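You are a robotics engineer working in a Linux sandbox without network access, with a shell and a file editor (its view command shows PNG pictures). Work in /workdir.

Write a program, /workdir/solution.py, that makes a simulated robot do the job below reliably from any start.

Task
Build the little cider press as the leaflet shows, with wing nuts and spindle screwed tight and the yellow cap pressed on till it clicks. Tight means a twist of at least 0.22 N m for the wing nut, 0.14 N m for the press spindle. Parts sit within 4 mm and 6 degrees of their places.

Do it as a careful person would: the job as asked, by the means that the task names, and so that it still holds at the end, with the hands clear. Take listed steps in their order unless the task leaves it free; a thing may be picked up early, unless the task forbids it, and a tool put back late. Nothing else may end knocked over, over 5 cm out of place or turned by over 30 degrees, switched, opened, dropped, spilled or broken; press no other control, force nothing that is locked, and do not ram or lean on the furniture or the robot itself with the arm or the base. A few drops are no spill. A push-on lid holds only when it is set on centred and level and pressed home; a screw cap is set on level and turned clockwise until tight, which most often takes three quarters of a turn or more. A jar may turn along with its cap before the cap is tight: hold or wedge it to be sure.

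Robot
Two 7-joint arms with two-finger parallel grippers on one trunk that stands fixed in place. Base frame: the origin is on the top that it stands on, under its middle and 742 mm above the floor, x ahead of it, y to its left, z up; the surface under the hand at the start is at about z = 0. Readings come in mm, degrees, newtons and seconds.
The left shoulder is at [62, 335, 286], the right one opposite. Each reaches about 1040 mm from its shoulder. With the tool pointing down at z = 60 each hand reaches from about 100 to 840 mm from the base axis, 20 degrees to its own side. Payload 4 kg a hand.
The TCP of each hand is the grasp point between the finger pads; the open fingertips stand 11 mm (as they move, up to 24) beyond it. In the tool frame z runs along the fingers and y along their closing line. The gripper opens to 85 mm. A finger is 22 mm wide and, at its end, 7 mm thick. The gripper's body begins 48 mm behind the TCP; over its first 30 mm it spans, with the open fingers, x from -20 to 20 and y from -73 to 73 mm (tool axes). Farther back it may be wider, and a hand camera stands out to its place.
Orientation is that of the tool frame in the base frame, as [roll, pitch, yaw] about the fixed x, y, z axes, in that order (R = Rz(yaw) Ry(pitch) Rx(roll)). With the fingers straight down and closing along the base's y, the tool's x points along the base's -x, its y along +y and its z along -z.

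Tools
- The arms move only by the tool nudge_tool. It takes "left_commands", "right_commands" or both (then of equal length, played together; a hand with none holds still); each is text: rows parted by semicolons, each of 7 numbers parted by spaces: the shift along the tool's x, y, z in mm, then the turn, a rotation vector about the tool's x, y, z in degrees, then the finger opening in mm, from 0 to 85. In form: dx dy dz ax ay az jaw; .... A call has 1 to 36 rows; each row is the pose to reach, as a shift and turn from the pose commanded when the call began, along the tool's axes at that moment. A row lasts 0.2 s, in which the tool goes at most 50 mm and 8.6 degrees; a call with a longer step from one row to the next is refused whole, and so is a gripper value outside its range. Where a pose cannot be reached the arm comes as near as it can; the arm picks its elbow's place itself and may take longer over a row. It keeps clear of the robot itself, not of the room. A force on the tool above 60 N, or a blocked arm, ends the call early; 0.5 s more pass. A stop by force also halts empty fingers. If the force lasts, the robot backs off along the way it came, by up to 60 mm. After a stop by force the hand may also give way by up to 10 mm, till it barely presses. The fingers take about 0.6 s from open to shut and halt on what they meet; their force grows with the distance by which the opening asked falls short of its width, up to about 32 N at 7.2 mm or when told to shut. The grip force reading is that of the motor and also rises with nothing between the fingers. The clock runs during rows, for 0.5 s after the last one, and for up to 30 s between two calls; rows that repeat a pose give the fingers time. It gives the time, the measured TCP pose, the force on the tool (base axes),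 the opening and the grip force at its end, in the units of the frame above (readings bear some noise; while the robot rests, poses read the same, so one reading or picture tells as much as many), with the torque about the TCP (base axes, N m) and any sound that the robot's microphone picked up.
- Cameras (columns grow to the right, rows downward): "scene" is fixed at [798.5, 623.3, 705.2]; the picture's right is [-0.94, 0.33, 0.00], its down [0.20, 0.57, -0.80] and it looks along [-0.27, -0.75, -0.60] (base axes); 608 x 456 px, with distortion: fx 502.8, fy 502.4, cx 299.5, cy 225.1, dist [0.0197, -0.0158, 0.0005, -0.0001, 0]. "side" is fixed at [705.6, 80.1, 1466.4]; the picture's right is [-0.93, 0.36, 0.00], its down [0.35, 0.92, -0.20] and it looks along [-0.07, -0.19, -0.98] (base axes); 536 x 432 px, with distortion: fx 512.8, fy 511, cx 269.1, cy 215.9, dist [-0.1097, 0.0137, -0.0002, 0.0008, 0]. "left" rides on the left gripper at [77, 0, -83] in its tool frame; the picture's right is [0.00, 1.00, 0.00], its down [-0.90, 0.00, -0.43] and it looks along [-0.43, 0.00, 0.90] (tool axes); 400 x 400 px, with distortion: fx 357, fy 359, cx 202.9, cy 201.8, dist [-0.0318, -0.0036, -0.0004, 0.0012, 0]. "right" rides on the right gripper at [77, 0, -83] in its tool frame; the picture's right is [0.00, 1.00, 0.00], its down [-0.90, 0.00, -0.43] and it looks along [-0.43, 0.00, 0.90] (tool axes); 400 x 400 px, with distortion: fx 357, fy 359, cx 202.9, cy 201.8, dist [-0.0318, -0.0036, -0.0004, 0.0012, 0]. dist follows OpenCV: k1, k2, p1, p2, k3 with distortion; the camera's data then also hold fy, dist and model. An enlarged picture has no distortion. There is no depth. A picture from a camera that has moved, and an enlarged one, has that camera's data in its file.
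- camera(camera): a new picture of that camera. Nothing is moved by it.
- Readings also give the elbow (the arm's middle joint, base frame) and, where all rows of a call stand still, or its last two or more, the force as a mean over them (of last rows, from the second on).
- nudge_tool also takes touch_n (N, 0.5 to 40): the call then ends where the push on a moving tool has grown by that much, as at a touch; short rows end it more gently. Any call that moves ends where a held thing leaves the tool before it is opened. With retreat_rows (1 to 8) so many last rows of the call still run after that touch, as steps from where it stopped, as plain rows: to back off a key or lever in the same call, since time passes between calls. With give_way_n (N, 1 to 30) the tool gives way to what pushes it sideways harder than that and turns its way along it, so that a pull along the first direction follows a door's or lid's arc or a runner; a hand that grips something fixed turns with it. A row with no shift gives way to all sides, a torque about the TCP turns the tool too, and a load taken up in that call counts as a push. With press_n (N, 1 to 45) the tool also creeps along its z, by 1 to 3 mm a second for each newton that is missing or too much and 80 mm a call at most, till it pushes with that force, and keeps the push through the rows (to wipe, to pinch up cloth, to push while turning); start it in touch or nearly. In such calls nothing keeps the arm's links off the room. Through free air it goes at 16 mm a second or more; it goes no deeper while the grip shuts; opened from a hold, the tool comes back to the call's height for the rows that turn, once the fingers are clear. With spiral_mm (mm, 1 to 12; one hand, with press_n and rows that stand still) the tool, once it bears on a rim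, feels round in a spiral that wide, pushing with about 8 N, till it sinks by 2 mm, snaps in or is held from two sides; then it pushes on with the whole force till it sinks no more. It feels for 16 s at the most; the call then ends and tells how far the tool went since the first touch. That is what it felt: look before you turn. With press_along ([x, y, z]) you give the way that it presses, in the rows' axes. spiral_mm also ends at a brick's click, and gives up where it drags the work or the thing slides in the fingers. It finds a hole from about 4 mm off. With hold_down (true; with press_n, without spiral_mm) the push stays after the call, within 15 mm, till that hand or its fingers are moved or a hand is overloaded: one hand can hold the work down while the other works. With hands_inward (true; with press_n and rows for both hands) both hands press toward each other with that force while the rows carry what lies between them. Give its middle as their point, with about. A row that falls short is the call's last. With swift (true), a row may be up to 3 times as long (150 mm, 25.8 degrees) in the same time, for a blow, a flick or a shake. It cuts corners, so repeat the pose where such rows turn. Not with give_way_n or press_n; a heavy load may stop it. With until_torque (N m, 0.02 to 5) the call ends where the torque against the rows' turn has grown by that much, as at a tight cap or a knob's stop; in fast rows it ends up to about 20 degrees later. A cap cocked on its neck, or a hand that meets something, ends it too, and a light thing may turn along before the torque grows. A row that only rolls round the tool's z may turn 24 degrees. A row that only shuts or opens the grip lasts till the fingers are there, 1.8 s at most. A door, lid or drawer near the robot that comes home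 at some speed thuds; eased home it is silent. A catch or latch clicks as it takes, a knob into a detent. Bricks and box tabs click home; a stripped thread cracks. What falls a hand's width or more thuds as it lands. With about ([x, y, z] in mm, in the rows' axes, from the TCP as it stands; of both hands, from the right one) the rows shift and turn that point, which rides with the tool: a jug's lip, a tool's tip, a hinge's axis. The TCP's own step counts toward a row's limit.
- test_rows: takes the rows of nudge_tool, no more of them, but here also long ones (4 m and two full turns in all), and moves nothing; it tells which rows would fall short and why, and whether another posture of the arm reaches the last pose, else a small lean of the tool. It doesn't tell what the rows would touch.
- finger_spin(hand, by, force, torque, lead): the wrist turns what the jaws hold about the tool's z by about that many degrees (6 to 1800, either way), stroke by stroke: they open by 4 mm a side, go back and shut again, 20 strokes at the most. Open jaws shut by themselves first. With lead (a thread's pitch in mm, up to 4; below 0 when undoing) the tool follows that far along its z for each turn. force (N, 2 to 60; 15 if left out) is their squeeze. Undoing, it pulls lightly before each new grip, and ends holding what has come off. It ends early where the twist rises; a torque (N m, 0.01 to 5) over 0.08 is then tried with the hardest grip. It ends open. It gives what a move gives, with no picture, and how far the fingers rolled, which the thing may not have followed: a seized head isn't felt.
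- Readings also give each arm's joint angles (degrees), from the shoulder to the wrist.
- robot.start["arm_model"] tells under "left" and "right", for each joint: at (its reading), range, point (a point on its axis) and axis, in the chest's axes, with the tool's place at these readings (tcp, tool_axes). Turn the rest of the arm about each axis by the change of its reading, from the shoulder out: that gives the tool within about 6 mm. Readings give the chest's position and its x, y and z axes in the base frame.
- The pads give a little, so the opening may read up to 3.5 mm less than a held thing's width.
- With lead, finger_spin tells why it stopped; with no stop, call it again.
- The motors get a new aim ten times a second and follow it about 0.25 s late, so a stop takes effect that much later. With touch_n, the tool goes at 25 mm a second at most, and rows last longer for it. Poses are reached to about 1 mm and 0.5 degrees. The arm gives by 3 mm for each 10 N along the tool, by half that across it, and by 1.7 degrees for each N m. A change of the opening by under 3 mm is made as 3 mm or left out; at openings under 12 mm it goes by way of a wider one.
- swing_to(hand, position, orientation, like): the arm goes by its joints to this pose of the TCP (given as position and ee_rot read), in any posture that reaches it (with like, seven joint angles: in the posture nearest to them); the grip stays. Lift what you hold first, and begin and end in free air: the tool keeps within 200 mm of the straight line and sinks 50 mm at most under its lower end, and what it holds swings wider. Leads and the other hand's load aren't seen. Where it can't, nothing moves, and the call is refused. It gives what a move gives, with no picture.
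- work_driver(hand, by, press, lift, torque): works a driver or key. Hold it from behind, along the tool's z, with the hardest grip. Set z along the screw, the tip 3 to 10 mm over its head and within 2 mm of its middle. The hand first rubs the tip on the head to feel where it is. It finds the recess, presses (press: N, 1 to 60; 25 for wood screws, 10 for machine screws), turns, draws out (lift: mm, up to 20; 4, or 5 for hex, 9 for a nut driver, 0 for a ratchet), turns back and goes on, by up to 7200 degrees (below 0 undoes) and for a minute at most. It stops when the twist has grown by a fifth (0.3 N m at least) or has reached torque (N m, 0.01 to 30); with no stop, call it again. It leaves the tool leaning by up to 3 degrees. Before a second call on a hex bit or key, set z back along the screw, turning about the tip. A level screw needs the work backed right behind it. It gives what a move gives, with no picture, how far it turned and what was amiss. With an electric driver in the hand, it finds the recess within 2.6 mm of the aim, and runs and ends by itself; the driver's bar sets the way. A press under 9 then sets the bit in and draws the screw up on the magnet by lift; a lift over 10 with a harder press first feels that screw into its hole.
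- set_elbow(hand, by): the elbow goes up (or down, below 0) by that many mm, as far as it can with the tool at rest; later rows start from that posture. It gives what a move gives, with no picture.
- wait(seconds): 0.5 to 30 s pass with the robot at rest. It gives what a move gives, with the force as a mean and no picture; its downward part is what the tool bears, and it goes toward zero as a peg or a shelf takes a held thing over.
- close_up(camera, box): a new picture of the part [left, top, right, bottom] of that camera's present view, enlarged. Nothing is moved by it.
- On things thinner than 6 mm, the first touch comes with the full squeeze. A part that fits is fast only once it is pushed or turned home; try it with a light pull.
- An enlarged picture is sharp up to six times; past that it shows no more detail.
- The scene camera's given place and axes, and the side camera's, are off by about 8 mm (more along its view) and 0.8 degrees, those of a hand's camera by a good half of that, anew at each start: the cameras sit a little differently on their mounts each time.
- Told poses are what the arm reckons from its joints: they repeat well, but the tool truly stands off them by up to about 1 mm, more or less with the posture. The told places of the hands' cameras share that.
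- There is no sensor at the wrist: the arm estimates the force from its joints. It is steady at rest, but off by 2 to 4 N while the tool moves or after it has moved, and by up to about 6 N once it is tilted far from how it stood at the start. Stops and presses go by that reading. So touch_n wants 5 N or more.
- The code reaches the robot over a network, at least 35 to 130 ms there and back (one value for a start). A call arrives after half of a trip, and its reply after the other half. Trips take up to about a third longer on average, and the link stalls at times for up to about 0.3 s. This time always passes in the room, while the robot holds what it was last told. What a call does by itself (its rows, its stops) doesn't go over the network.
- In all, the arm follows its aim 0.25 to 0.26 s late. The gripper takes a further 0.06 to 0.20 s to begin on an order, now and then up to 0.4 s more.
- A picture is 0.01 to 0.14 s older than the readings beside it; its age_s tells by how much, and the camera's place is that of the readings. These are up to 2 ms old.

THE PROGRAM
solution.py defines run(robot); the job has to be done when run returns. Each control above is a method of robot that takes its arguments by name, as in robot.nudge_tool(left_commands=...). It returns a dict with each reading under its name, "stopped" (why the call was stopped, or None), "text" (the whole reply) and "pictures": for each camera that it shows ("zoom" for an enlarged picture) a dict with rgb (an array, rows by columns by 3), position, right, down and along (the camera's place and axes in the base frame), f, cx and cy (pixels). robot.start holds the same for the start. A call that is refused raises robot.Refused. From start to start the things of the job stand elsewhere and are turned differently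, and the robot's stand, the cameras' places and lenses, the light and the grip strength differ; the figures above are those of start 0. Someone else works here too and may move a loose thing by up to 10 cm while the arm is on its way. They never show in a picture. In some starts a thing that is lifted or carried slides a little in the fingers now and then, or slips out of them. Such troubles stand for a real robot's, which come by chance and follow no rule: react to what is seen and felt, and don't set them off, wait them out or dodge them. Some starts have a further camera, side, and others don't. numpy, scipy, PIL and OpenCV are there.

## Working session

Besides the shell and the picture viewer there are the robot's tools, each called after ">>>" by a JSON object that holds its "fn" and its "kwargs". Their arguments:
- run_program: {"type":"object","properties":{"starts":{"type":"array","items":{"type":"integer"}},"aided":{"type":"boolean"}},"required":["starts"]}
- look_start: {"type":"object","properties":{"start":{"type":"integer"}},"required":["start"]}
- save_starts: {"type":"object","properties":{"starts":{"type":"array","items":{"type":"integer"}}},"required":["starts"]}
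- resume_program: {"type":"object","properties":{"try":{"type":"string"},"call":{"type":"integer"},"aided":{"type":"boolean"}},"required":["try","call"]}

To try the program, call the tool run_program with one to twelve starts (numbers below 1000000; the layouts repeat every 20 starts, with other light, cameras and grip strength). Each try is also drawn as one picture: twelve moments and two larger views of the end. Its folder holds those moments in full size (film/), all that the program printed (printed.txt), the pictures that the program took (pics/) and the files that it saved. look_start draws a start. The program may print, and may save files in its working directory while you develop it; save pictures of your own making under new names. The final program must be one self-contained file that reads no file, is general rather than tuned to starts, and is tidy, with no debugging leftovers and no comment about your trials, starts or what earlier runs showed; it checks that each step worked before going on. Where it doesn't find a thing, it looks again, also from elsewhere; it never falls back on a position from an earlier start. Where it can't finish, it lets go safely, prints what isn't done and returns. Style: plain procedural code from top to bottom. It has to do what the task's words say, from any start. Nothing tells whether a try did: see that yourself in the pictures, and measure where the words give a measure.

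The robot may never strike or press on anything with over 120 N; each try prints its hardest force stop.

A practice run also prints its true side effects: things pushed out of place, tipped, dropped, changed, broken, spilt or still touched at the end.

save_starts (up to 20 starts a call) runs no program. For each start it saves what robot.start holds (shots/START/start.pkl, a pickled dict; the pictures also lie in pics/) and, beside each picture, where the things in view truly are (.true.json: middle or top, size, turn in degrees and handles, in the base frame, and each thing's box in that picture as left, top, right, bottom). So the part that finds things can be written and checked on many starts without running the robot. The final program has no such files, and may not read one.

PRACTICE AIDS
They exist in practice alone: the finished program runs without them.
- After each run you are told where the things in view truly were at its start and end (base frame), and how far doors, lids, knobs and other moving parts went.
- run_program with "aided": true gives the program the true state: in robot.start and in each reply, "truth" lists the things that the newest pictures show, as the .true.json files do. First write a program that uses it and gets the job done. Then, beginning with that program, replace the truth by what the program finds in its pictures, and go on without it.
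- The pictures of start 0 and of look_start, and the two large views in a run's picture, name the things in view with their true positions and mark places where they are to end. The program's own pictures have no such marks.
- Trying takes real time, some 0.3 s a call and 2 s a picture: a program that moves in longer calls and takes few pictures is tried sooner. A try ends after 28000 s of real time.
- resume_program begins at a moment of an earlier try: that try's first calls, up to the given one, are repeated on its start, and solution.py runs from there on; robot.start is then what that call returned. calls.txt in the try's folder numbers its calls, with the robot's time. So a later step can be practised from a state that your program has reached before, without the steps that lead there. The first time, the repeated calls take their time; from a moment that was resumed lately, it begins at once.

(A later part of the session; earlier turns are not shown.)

```bash
cd /workdir && ls && wc -l src/* && ls dev
```

```text
dev
old
pics
runs
shots
solution.py
src
start0
  133 src/10_head.py
  216 src/20_shapes.py
  218 src/30_vision.py
  288 src/40_motion.py
  257 src/50_find.py
  305 src/60_handle.py
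  174 src/70_steps.py
 1591 total
X.pkl
Xl.pkl
Xr.pkl
build.py
drop.py
e1.py
e2.py
e3.py
e4.py
e5.py
ed.py
f1.py
f10.py
f2.py
f3.py
f4.py
f5.py
f6.py
f7.py
f8.py
f9.py
g.py
hook.py
ix_022_start0.pkl
ix_022_start1.pkl
ix_022_start2.pkl
ix_022_start4.pkl
ld.py
leaf.py
lib0.py
m.png
m1.png
m2.png
mem.txt
mont.py
mos.py
mounts0.pkl
mounts1.pkl
scenes0.png
scenes1.png
show.py
state0.pkl
state5.pkl
sv.py
t1.py
t10.py
t11.py
t12.py
t13.py
t14.py
t15.py
t16.py
t2.py
t3.py
t4.py
t5.py
t6.py
t7.py
t8.py
t9.py
tab.py
vis0.py
x1.py
x10.py
x11.py
x12.py
x2.py
x3.py
x4.py
x5.py
x6.py
x7.py
x8.py
x9.py
xl.py
```

```bash
cd /workdir && cat src/10_head* src/20_*
```

```text
"""Builds the little cider press in the leaflet's order.

Poses are 4 x 4 matrices in the base frame, in mm. Parts are found by matching the edges of their
shapes in the hand cameras' pictures; those cameras are first calibrated on the press's own floor.
The press's frame has x through the posts and y pointing away from the robot.
"""
import contextlib
import functools
import itertools

import cv2
import numpy as np
from scipy.optimize import least_squares
from scipy.spatial import ConvexHull
from scipy.spatial.distance import cdist
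from scipy.spatial.transform import Rotation

inv = np.linalg.inv
norm = np.linalg.norm

HANDS = ("left", "right")
SHOULDER = {"left": np.array([62.0, 335.0, 286.0]), "right": np.array([62.0, -335.0, 286.0])}
PARK = {"left": (440.0, 490.0, 335.0), "right": (440.0, -490.0, 335.0)}
UPPER_ARM, FOREARM, HAND_LENGTH, REACH, STEEPEST_LEAN = 421.0, 314.0, 310.0, 722.0, 57.0
BARRED = 1000
MOST_SEARCHES = 36

# Heights above the table, and radii about the press's axis.
BOARD, FLOOR, SHOULDERS, BEAM_TOP, POST_TOP, LEAFLET_TOP = 12.0, 58.0, 170.0, 190.0, 204.0, 285.0
STAVE_RADIUS, POST_RADIUS, HOOP_RADIUS = 60.0, 108.0, 65.0

# The parts in the leaflet's order: how many there are, the height of the underside when it is home, how far
# above that the part first meets the press (mouth), and how far down it must be before it is let go (rest).
PARTS = {name: dict(zip(("count", "home", "mouth", "rest"), values)) for name, values in {
    "stave": (10, 38, 20, 16),
    "hoop": (1, 123.3, 20, 15),
    "plate": (1, FLOOR, 89, 4),
    "block": (1, 72, 44, 4),
    "beam": (1, SHOULDERS, 34, 4),
    "nut": (2, BEAM_TOP, 14, 11.5),
    "spindle": (1, 134.5, 55.5, 14),
    "handle": (1, 206, 24, 4),
    "cap": (1, 220.2, 10, 6),
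}.items()}

# Where the fingers can pinch a part, the best way first: the yaw across the pinch, the width, the opening to come
# with, the fingertips' height, and the faces that the pads meet (half their length, 0 if round; bottom; top).
PINCHES = {name: [dict(zip(("yaw", "width", "opening", "hold", "length", "low", "high"), way)) for way in ways] for name, ways in {
    "stave": [(90, 30, 46, 93, 6, 0, 105), (0, 12, 28, 93, 15, 0, 105)],
    "hoop": [(0, 15, 40, 11, 8, 0, 23)],
    "plate": [(0, 16, 44, 36, 0, 12, 54)],
    "block": [(0, 40, 64, 34, 34, 0, 53), (90, 68, 84, 34, 20, 0, 53)],
    "beam": [(0, 34, 60, 3, 128, 0, 20)],
    "nut": [(0, 20, 44, 2.5, 1, 0, 11), (90, 43, 60, 9, 1.5, 10, 21), (69, 42, 58, 1, 2, 13, 21), (111, 42, 58, 1, 2, 13, 21)],
    "spindle": [(0, 32, 58, 59.5, 0, 55.5, 71.5)],
    "handle": [(0, 24, 50, 2.5, 16, 0, 14)],
    "cap": [(0, 22, 48, 2, 0, 0, 13)],
}.items()}
REVERSIBLE = ("stave", "beam", "handle")

# The tilts and spins at which the small parts come to rest. On its side, a nut has one wing tip on the ground.
RESTS = {"nut": ((0, 0), (90, 69), (90, 111), (180, 0)), "cap": ((0, 0), (90, 0), (180, 0))}

# For screwing: the thread's lead, the opening between strokes, the twist in N m that ends the fast strokes,
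# and when it is tight, as counts of last readings with their mean.
THREADS = {"nut": (1.5, 62, 0.35, ((1, 0.65), (2, 0.45))), "spindle": (1.75, 46, 0.28, ((1, 0.85), (6, 0.24), (12, 0.19)))}

state = {}


class Trouble(Exception):
    """A step did not work."""


# ---------------------------------------------------------------- poses

def pose(x=0.0, y=0.0, z=0.0, yaw=0.0, pitch=0.0, roll=0.0):
    angles = np.radians([yaw, pitch, roll])
    (cy, cp, cr), (sy, sp, sr) = np.cos(angles), np.sin(angles)
    return np.array([[cy * cp, cy * sp * sr - sy * cr, cy * sp * cr + sy * sr, x],
                     [sy * cp, sy * sp * sr + cy * cr, sy * sp * cr - cy * sr, y],
                     [-sp, cp * sr, cp * cr, z],
                     [0, 0, 0, 1]])


def twist(six):
    """The pose given by a shift and a rotation vector in degrees."""
    matrix = np.eye(4)
    matrix[:3, :3] = cv2.Rodrigues(np.radians(six[3:]))[0]
    matrix[:3, 3] = six[:3]
    return matrix


def six_of(matrix):
    return np.r_[matrix[:3, 3], Rotation.from_matrix(matrix[:3, :3]).as_rotvec(degrees=True)]


def angle_between(a, b):
    return np.degrees(np.arccos(np.clip(a @ b / (norm(a) * norm(b) + 1e-9), -1, 1)))


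def yaw_of(matrix):
    return np.degrees(np.arctan2(-matrix[0, 1], matrix[1, 1]))


def tilt_of(matrix):
    return np.degrees(np.arccos(np.clip(matrix[2, 2], -1, 1)))


def wrapped(angle, period=360.0):
    return (angle + period / 2) % period - period / 2


def moved(matrix, points):
    return points @ matrix[:3, :3].T + matrix[:3, 3]


def raised(matrix, height):
    return pose(z=height) @ matrix


def gap(a, b):
    """The level distance between two poses."""
    return norm(a[:2, 3] - b[:2, 3])


def downward(x, y, z, yaw):
    """A tool pose with the fingers straight down and the camera on the side that yaw points to."""
    return pose(x, y, z, yaw, roll=180)


def heading(tool):
    return wrapped(yaw_of(tool) + 180)
# ---------------------------------------------------------------- shapes
# A shape has convex solids, and marks: edges drawn on faces that look up. Its origin is the middle
# of its underside. An edge point is a row of its place, its direction and its two faces' normals.
# A list of things holds pairs of shape and pose.

def line(a, b, spacing=3.0):
    a, b = np.array(a, float), np.array(b, float)
    count = max(1, round(norm(b - a) / spacing))
    return np.array([[*a + (b - a) * (k + 0.5) / count, *(b - a) / norm(b - a), 0, 0, 1, 0, 0, 0] for k in range(count)])


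def outline(corners, spacing=3.0):
    return np.vstack([line(a, b, spacing) for a, b in zip(corners, np.roll(corners, -1, axis=0))])


def circle(radius, z, x=0.0, sides=None, start=0.0):
    sides = sides or int(np.clip(2 * radius, 24, 72))
    angles = np.radians(start + 360 * np.arange(sides) / sides)
    radius = radius * (1 + 3.3 / sides ** 2) if sides > 12 else radius
    return np.c_[x + radius * np.cos(angles), radius * np.sin(angles), np.full(sides, z)]


def oblong(length, width, z, x=0.0, y=0.0):
    return np.array([[x + a * length / 2, y + b * width / 2, z] for a, b in ((1, 1), (-1, 1), (-1, -1), (1, -1))])


def solid(corners, spacing=3.0):
    corners = np.array(corners, float)
    hull = ConvexHull(corners)
    rows = []
    for face, neighbours in enumerate(hull.neighbors):
        for k, other in enumerate(neighbours):
            first, second = hull.equations[[face, other], :3]
            if other > face and first @ second < 0.99999:
                a, b = corners[np.delete(hull.simplices[face], k)]
                rows += [[*row[:6], *first, *second] for row in line(a, b, spacing)]
    return {"planes": np.unique(hull.equations.round(5), axis=0), "edges": np.array(rows), "corners": corners}


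def box(length, width, low, high, x=0.0, y=0.0, spacing=3.0):
    return solid(np.r_[oblong(length, width, low, x, y), oblong(length, width, high, x, y)], spacing)


def turned(*profile, x=0.0, spacing=3.0, sides=None):
    """A round solid from pairs of radius and height."""
    sides = sides or int(np.clip(2 * profile[0][0], 24, 72))
    return solid(np.vstack([circle(radius, z, x, sides) for radius, z in profile]), spacing)


def shape(solids, marks=(), period=0):
    """period is the turn after which it looks the same, 0 for a round thing."""
    edges = np.vstack([*marks] + [part["edges"] for part in solids])
    points = np.vstack([edges[:, :3]] + [part["corners"] for part in solids])
    middle = (points.min(axis=0) + points.max(axis=0)) / 2
    points = points[np.unique(np.floor(points / 2.5), axis=0, return_index=True)[1]]
    return {"solids": solids, "edges": edges, "points": points, "period": period,
            "height": 2 * middle[2], "middle": middle, "radius": norm(points - middle, axis=1).max()}


def wing(side):
    return solid([[side * x, y, z] for x, z in ((9, 2.5), (19.5, 7.5), (21.8, 20), (16, 22), (9, 11)) for y in (-1.7, 1.7)], 2)


def decagon(apothem):
    return outline(circle(apothem / np.cos(np.pi / 10), FLOOR - 0.3, sides=10, start=18), 8)


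STRIPES = [outline(oblong(80, 2.45, FLOOR, y=15 * k), 8) for k in range(-2, 3)]
SHAPES = {
    "stripes": shape([], STRIPES, 180),
    "sockets": shape([], STRIPES + [decagon(53.5), decagon(70), outline(circle(88.5, 51), 8)], 180),
    "base": shape([box(268, 196, BOARD, 27, spacing=8), turned((88, 27), (88, 51), spacing=12, sides=24),
                   turned((72, 51), (72, FLOOR), spacing=12, sides=20)]
                  + [turned(*profile, x=x, spacing=6, sides=12) for x in (-POST_RADIUS, POST_RADIUS)
                     for profile in (((8, 27), (8, SHOULDERS)), ((5, SHOULDERS), (5, POST_TOP)))]),
    "table": shape([box(3000, 3000, -50, 0, spacing=3000), box(860, 320, -50, BOARD, y=50, spacing=3000)]),
    "leaflet's space": shape([solid(np.r_[oblong(640, 300, 0, y=-280), oblong(640, 215, 285, y=-322)], 40)],
                             [line((-320, -130 - 0.3 * z, z), (320, -130 - 0.3 * z, z), 30) for z in range(45, 286, 60)]
                             + [line((-320, y, 285), (320, y, 285), 40) for y in range(-415, -215, 40)]),
    "leaflet": shape([], [outline(np.array([[210, 0, 2], [-210, 0, 2], [-210, -143, 265], [210, -143, 265]]), 8)]),
    "leaflet's wall": shape([solid([[x, y, z] for x in (-212, 212) for y, z in ((2, 0), (-143, 270), (-160, 0))], 15)],
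                            [line((-212, -0.53 * z, z), (212, -0.53 * z, z), 25) for z in range(30, 270, 40)]),
    "stave": shape([solid(np.vstack([oblong(30, width, z) for width, z in ((8, 0), (12, 2), (12, 103), (8, 105))]), 4)],
                   period=180),
    "stave's stand": shape([box(44, 46, 0, 15, spacing=8)]),
    "hoop": shape([turned((75, 0), (71.5, 23), spacing=6)], [outline(circle(57.8, 23), 6)]),
    "hoop's wall": shape([solid(moved(pose(yaw=yaw), np.r_[oblong(14, 34, 0, 65), oblong(14, 34, 23, 65)]), 9)
                          for yaw in range(0, 360, 30)]),
    "plate": shape([turned((52, 0), (52, 12), spacing=5), turned((8, 12), (8, 54), (5, 58))]),
    "block": shape([box(68, 40, 0, 53.5, spacing=5), turned((15, 53.5), (15, 55.5))], period=180),
    "beam": shape([box(256, 34, 0, 20, spacing=6)],
                  [outline(circle(r, 20, x)) for r, x in ((5.35, -POST_RADIUS), (6.75, 0), (5.35, POST_RADIUS))], 180),
    "nut": shape([turned((10, 0), (10, 11.3)), wing(1), wing(-1)], [outline(circle(5.3, 11.3))], 180),
    "spindle": shape([turned((6, 0), (6, 55.5)), turned((15.9, 55.5), (15.9, 71.5)), box(11.8, 11.8, 71.5, 85.7, spacing=2),
                      turned((4, 85.7), (4, 94.2), (2.8, 95.4))], period=90),
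    "spindle's stand": shape([turned((18, 0), (18, 40), spacing=8)]),
    "handle": shape([box(32, 24, 0, 14, spacing=2.5), box(59, 13, 1, 12, 45.5, spacing=6), box(59, 13, 1, 12, -45.5, spacing=6)],
                    [outline(oblong(13.4, 13.4, 14), 2.5)], 180),
    "cap": shape([turned((11, 0), (11, 13), (6.3, 16.3), (3, 17))]),
}


def body_of(name):
    """The shape that a part has as an obstacle."""
    return SHAPES.get(name + "'s wall", SHAPES[name])


def middle_of(name, place):
    return moved(place, SHAPES[name]["middle"])


def upended(name, place):
    return place @ pose(z=SHAPES[name]["height"], roll=180)


def lowest(name, place):
    return moved(place, SHAPES[name]["points"])[:, 2].min()


def fingertips(width):
    """How far the fingertips stand beyond the TCP at this opening."""
    return -32.6 + np.sqrt(57.0 ** 2 - (width / 2 - 5.6) ** 2)


def finger_shape(width):
    """What the fingers and their links may hide from the camera, in the tool frame."""
    tip, solids = fingertips(width), []
    for side in (-1, 1):
        solids.append(box(24, 10, tip - 40, tip + 1, y=side * (width / 2 + 4.2), spacing=99))
        solids.append(solid(np.r_[oblong(28, 16, tip - 20, y=side * (width / 2 + 8)),
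                                  oblong(44, 80, tip - 50, y=side * (width / 2 + 38)),
                                  oblong(44, 80, tip - 90, y=side * (width / 2 + 38))], 99))
    return shape(solids)


@functools.cache
def hand_shape(width, opening):
    """The room that the hand, its camera and the wrist take while the fingers go from a width to an opening."""
    tip, travel_each = fingertips(width), (opening - width) / 2 - 2
    middle, knuckle = width / 2 + 2 + travel_each / 2, max(30, opening / 2 + 12)
    solids = [solid(np.r_[oblong(40, 2 * knuckle + 40, -48), oblong(40, 146, -78)], 9),
              box(168, 90, -200, -75, 16, spacing=15), turned((52, -370), (52, -200), spacing=25, sides=12)]
    for side in (-1, 1):
        solids.append(box(22, 7.5 + travel_each, tip - 20, tip, y=side * (middle + 3.75), spacing=4))
        solids.append(solid(np.r_[oblong(22, 14 + travel_each, tip - 20, y=side * (middle + 7)),
                                  oblong(40, 40, -48, y=side * knuckle)], 9))
    return shape(solids)


def lowest_of_hand(tool, width=12):
    return moved(tool, hand_shape(width, 85)["points"])[:, 2].min()


def distance_from(thing, points):
    """About the least distance of points in its own frame from a thing; below 0 if one lies inside."""
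    points = points[norm(points - thing["middle"], axis=1) < thing["radius"] + 15]
    return min((points @ part["planes"][:, :3].T + part["planes"][:, 3]).max(axis=1).min(initial=15) for part in thing["solids"])


def clearance(thing, place, things):
    """About the least distance between a thing and others, up to 15 mm."""
    least = 15.0
    for other, at in things:
        relative = inv(at) @ place
        if norm(moved(relative, thing["middle"]) - other["middle"]) < thing["radius"] + other["radius"] + 15:
            least = min(least, distance_from(other, moved(relative, thing["points"])),
                        distance_from(thing, moved(inv(relative), other["points"])))
    return least


def hidden(points, eye, things):
    """Which points the things hide from the eye."""
    result = np.zeros(len(points), bool)
    rays = (points - eye) / norm(points - eye, axis=1, keepdims=True)
    for thing, place in things:
        centre = moved(place, thing["middle"]) - eye
        near = ~result & (centre @ centre - (rays @ centre) ** 2 < thing["radius"] ** 2)
        local, source = moved(inv(place), points[near]), moved(inv(place), eye)
        for part in thing["solids"] if near.any() else ():
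            normals, offsets = part["planes"][:, :3], part["planes"][:, 3] + 0.3
            start, end = local @ normals.T + offsets, normals @ source + offsets
            cross = start / (start - end + 1e-9)
            enter = np.where(start > 0, np.where(end > 0, 2, cross), 0).max(axis=1)
            leave = np.where((end > 0) & (start <= 0), cross, 1).min(axis=1)
            result[near] |= enter < leave
    return result


def is_sharp(edges):
    return np.sum(edges[:, 6:9] * edges[:, 9:], axis=1) < 0.9


def visible_edges(thing, place, view, others=()):
    """The edge points of a thing, in its own frame, that show in the view."""
    edges = thing["edges"]
    to_eye = moved(inv(place), view["pose"][:3, 3]) - edges[:, :3]
    first, second = (np.sum(edges[:, k:k + 3] * to_eye, axis=1) > 0 for k in (6, 9))
    edges = edges[(first != second) | (first & is_sharp(edges))]
    points = moved(place, edges[:, :3])
    shown = in_picture(view, project(view, points))
    edges, points = edges[shown], points[shown]
    return edges[~hidden(points, view["pose"][:3, 3], [(thing, place), *view["fingers"], *others])]


def top_edges(thing, place):
    """Two sets of the edge points that show from above, running across each other, with their directions' angles."""
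    edges, up = thing["edges"], place[2, :3]
    first, second = edges[:, 6:9] @ up, edges[:, 9:] @ up
    shown = np.where(is_sharp(edges), np.maximum(first, second) > 0.5, (first > 0) != (second > 0))
    edges = edges[shown & (np.abs(edges[:, 3:6] @ up) < 0.8)]
    edges = edges[~hidden(edges[:, :3] + 0.5 * up, 1e5 * up, [(thing, np.eye(4))])]
    along = edges[:, 3:6] @ place[:2, :3].T
    angles = np.arctan2(along[:, 1], along[:, 0])
    lengthwise = np.cos(2 * angles - np.angle(np.exp(2j * angles).sum())) > 0
    rows = np.c_[moved(place, edges[:, :3]), np.degrees(angles)]
    return [group[np.linspace(0, len(group) - 1, min(len(group), 32)).astype(int)] for group in (rows[lengthwise], rows[~lengthwise])]
```

```bash
cd /workdir && cat src/30_*
```

```text
# ---------------------------------------------------------------- pictures

def project(view, points):
    local = (points - view["pose"][:3, 3]) @ view["pose"][:3, :3]
    return view["f"] * local[..., :2] / np.maximum(local[..., 2:], 1) + view["centre"]


def in_picture(view, pixels):
    return np.all((pixels > 3) & (pixels < np.array(view["image"].shape[1::-1]) - 4), axis=-1)


def sample(image, pixels):
    pixels = pixels.astype(np.float32)
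    return cv2.remap(image, pixels[..., 0], pixels[..., 1], cv2.INTER_LINEAR, borderMode=cv2.BORDER_REPLICATE)


def make_view(picture):
    camera = np.eye(4)
    camera[:3, :3] = Rotation.from_matrix(np.array([picture["right"], picture["down"], picture["along"]]).T).as_matrix()
    camera[:3, 3] = picture["position"]
    image = 60 * np.log(cv2.GaussianBlur(picture["rgb"].astype(np.float32), (0, 0), 0.8) + 40)
    return {"pose": camera, "f": picture["f"], "centre": np.array([picture["cx"], picture["cy"]]),
            "rgb": picture["rgb"], "image": image, "fingers": [], "slant": 1.1}


def edge_field(image, blur):
    """Two channels per pixel, the cosine and sine of twice the edge's normal angle; 0 where there is no edge."""
    gx, gy = (cv2.Sobel(image, -1, dx, 1 - dx, scale=0.125) for dx in (1, 0))
    energy = np.sum(gx * gx + gy * gy, axis=2)
    field = np.dstack([np.sum(gx * gx - gy * gy, axis=2), np.sum(2 * gx * gy, axis=2)])
    nearby = cv2.GaussianBlur(energy, (0, 0), 2.5)
    return cv2.GaussianBlur(field / (0.5 * energy + 0.5 * nearby + 3.0)[..., None], (0, 0), blur)


def picture_edges(view, place, edges):
    """Pixels and unit normals of edge points; place may be a stack of poses."""
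    turn = np.swapaxes(place[..., :3, :3], -1, -2)
    points = edges[:, :3] @ turn + place[..., None, :3, 3]
    pixels = project(view, points)
    along = project(view, points + 0.1 * edges[:, 3:6] @ turn) - pixels
    return pixels, along[..., ::-1] * [-1, 1] / (norm(along, axis=-1, keepdims=True) + 1e-9)


def agreement(view, places, edges, blur=0.8):
    """How well edges lie on the picture's edges at each of the places: near 1 if they do, near 0 if not."""
    if len(edges) == 0:
        return np.zeros((len(places), 1))
    if ("field", blur) not in view:
        view["field", blur] = edge_field(view["image"], blur)
    pixels, normals = picture_edges(view, places, edges)
    field, nx, ny = sample(view["field", blur], pixels), normals[..., 0], normals[..., 1]
    return (field[..., 0] * (nx * nx - ny * ny) + field[..., 1] * 2 * nx * ny) * in_picture(view, pixels)


def match_quality(views, thing, place, others=()):
    """How well the views show a thing at a place, weighted to the direction in which they show it worst."""
    merit, weight = 0.0, 1e-6
    for view in views:
        edges = visible_edges(thing, place, view, others)
        values, normals = agreement(view, place[None], edges)[0], picture_edges(view, place, edges)[1]
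        if len(edges):
            shares = (normals @ circle(1, 0, sides=12)[:6, :2].T) ** 2
            merit += 0.4 * values.sum() + 0.6 * len(edges) * np.min(values @ shares / (shares.sum(axis=0) + 1))
        weight += max(len(edges), 0.4 * len(visible_edges(thing, place, view)) if others else 0)
    return merit / max(weight, 25)


def mottling(views, thing, place, others):
    """How much the colour varies inside a thing's outline."""
    points = moved(place, thing["middle"] + np.vstack([(thing["points"] - thing["middle"]) * share for share in (0.2, 0.6)]))
    spreads = []
    for view in views:
        pixels = project(view, points)
        pixels = pixels[in_picture(view, pixels) & ~hidden(points, view["pose"][:3, 3], view["fingers"] + others)]
        if len(pixels) > 10:
            colours = sample(view["image"], pixels[None])[0]
            spreads.append(norm(colours - np.median(colours, axis=0), axis=1).mean())
    return np.median(spreads or [0])


def edge_matches(view, thing, place, reach, others=()):
    """For each visible edge point, the nearest strong picture edge within reach mm."""
    edges = visible_edges(thing, place, view, others)
    if len(edges) == 0:
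        return np.zeros((0, 3)), np.zeros((0, 2)), np.zeros((0, 2)), np.zeros(0)
    pixels, normals = picture_edges(view, place, edges)
    scale = view["f"] / norm(moved(place, edges[:, :3]) - view["pose"][:3, 3], axis=1)
    span = max(2.0, reach * scale.mean())
    steps = np.arange(-np.ceil(span) - 1, np.ceil(span) + 1.01, 0.5)
    grid = pixels[:, None] + normals[:, None] * steps[:, None]
    profile = np.mean([sample(view["image"], grid + k * (normals[:, ::-1] * [1, -1])[:, None]) for k in range(-2, 3)], axis=0)
    slope = norm(profile[:, 2:] - profile[:, :-2], axis=2)
    before, here, after, steps = slope[:, :-2], slope[:, 1:-1], slope[:, 2:], steps[2:-2]
    merit = np.sqrt(here) * (here >= np.maximum(before, after)) * np.exp(-(steps / span) ** 2)
    best = np.arange(len(edges)), merit.argmax(axis=1)
    offset = steps[best[1]] + 0.25 * (after[best] - before[best]) / (2 * here[best] - before[best] - after[best] + 1e-6)
    good = (merit[best] > 0) & (here[best] > 1.0)
    weight = np.minimum(here[best] / 4, 1) / scale
    return edges[good, :3], (pixels + normals * offset[:, None])[good], normals[good], weight[good]


def misfit(view, place, matches):
    """About the distances in mm between edge points and the picture edges matched to them."""
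    points, pixels, normals, weight = matches
    return np.sum((project(view, moved(place, points)) - pixels) * normals, axis=1) * weight


def fit(views, thing, place, freedom, reaches=(2.5, 1.5, 1.0, 0.7), others=(), pivot=None):
    """Refines a pose. freedom is how far it may be off along and about the axes of the pivot, a pose that by default
    is level and at the thing's middle. A solid thing may also look a little larger or smaller than its shape."""
    pivot = pose(*moved(place, thing["middle"])) if pivot is None else pivot
    rest, change = inv(pivot) @ place, np.zeros(7)

    def placed(values, swell=0.012 * bool(thing["solids"])):
        size = np.diag([1 + swell * values[6]] * 3 + [1])
        size[:3, 3] = -swell * values[6] * thing["middle"]
        return pivot @ twist(values[:6] * freedom) @ rest @ size

    for reach in reaches:
        matches = [edge_matches(view, thing, placed(change), reach, others) for view in views]
        for _ in range(4):
            errors = np.array([np.concatenate([misfit(view, trial, found) for view, found in zip(views, matches)])
                               for trial in map(placed, change + np.r_[np.zeros((1, 7)), 0.001 * np.eye(7)])])
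            slopes = (errors[1:] - errors[0]) / 0.001
            weights = 1 / (1 + (errors[0] / (0.25 * reach)) ** 2) / 0.6 ** 2
            change -= np.linalg.solve(slopes * weights @ slopes.T + np.eye(7), slopes * weights @ errors[0] + change)
    return placed(change, 0), match_quality(views, thing, placed(change), others)


def best_fit(views, thing, starts, freedom, **options):
    return max((fit(views, thing, start, freedom, **options) for start in starts), key=lambda found: found[1])


def hidden_cells(grid, eye, things):
    coarse = grid[1::3, 1::3]
    behind = hidden(coarse.reshape(-1, 3), eye, things).reshape(coarse.shape[:2])
    return cv2.resize(behind.astype(np.uint8), grid.shape[1::-1], interpolation=cv2.INTER_NEAREST_EXACT) > 0


def level_field(views, grid, others):
    """How clearly the views show an edge at each point of a level grid, for 12 directions; up to about 200."""
    total, count = np.zeros(grid.shape[:2] + (2,), np.float32), np.full(grid.shape[:2], 0.4, np.float32)
    for view in views:
        pixels, eye = project(view, grid), view["pose"][:3, 3]
        shown = in_picture(view, pixels) & (norm(grid[..., :2] - eye[:2], axis=2) < view["slant"] * (eye[2] - grid[..., 2]))
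        if shown.any():
            cell = norm(grid[0, 1] - grid[0, 0]) * view["f"] / norm(grid[shown].mean(axis=0) - eye)
            shown &= ~hidden_cells(grid, eye, view["fingers"])
            image = cv2.GaussianBlur(view["image"], (0, 0), 0.4 * cell) if cell > 1.5 else view["image"]
            total += edge_field(sample(image, pixels), 0.7) * (shown & ~hidden_cells(grid, eye, others))[..., None]
            count += shown
    return np.moveaxis(total @ circle(-200, 0, sides=12)[:, :2].T.astype(np.float32), 2, 0) / count


def sweep(views, thing, turns, area, spans, step, rise=0.0, most=1, others=()):
    """The poses at which a thing's outlines from above show best. turns lists pairs of a pose about the area's
    origin and yaws to add to it; each is tried within the spans along the area's x and y, and up to rise higher."""
    layer = step * (2 if rise else 1)
    outlines = [top_edges(thing, base) for base, _ in turns]
    points = np.vstack([group for groups in outlines for group in groups])
    margin, low = int(norm(points[:, :2], axis=1).max() / step) + 2, points[:, 2].min()
    levels, rows, columns = int(rise / layer) + 1, 2 * int(spans[1] / step) + 1, 2 * int(spans[0] / step) + 1
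    xs, ys = (step * (np.arange(cells + 2 * margin) - cells // 2 - margin) for cells in (columns, rows))
    needed = np.unique(np.unique(np.round((points[:, 2] - low) / layer)).astype(int)[:, None] + np.arange(levels))
    volume = np.zeros((needed[-1] + 1, 12, len(ys), len(xs)), np.int16)
    for k in needed:
        volume[k] = level_field(views, moved(area, np.dstack(np.broadcast_arrays(xs[None], ys[:, None], low + k * layer))), others)
    best, choice, tried = np.full((levels, rows, columns), -999, np.float32), np.zeros((levels, rows, columns), int), []
    for (base, yaws), groups in zip(turns, outlines):
        for yaw in yaws if all(map(len, groups)) else ():
            means = []
            for group in groups:
                cells = np.c_[moved(pose(yaw=yaw), group[:, :3])[:, :2] / step + margin, (group[:, 2] - low) / layer,
                              (group[:, 3] + yaw) / 15]
                total = np.zeros(best.shape, np.int16)
                for column, row, k, direction in np.round(cells).astype(int).tolist():
                    total += volume[k:k + levels, direction % 12, row:row + rows, column:column + columns]
                means.append(total / np.float32(len(group) + 2))
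            score = 3 * np.minimum(*means) + means[0] + means[1]
            choice[score > best] = len(tried)
            np.maximum(best, score, out=best)
            tried.append(pose(yaw=yaw) @ base)
    found = []
    for _ in range(most if tried else 0):
        level, row, column = np.unravel_index(best.argmax(), best.shape)
        found.append(area @ pose(xs[column + margin], ys[row + margin], level * layer) @ tried[choice[level, row, column]])
        cv2.circle(best[level], (int(column), int(row)), int(min(max(9, 0.25 * thing["radius"]), spans[0] / 3) / step), -999, -1)
    return found


def angle_step(reach, step):
    return np.clip(np.degrees(1.5 * step / reach), 1, 15)


def upright_turns(thing, z, step):
    return [(pose(z=z), np.arange(0, thing["period"] or 1, angle_step(np.abs(thing["points"][:, :2]).max(), step)))]


def resting_turns(name, heights):
    """The ways in which a small part can rest on something flat at these heights."""
    bases = [pose(pitch=tilt) @ pose(yaw=spin) for tilt, spin in RESTS[name]]
    return [(raised(base, z - lowest(name, base)), np.arange(0, 360 if abs(base[2, 2]) < 0.5 else SHAPES[name]["period"] or 1, 6))
            for base in bases for z in heights]


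def any_turns(name, z, step):
    """All the ways in which a part may be turned, with its lowest point at height z."""
    thing, turns = SHAPES[name], []
    on_end = pose(pitch=90 * (name in ("beam", "handle"))) @ pose(*-thing["middle"])
    girth = np.abs(moved(on_end, thing["points"])[:, :2]).max()
    spins = np.linspace(0, thing["period"], 2 * int(thing["period"] / angle_step(girth, step) / 3) or 1, endpoint=False)
    pitch = 90 / round(90 / max(2.5, angle_step(thing["radius"], step)))
    for tilt in np.arange(0, 90.1 if name in REVERSIBLE else 180.1, pitch):
        yaws = np.linspace(0, 360, int(360 * np.sin(np.radians(tilt)) / pitch) + 1, endpoint=False)
        for spin in spins:
            base = pose(pitch=tilt) @ pose(yaw=spin) @ on_end
            turns.append((raised(base, z - lowest(name, base)), yaws))
    return turns
```

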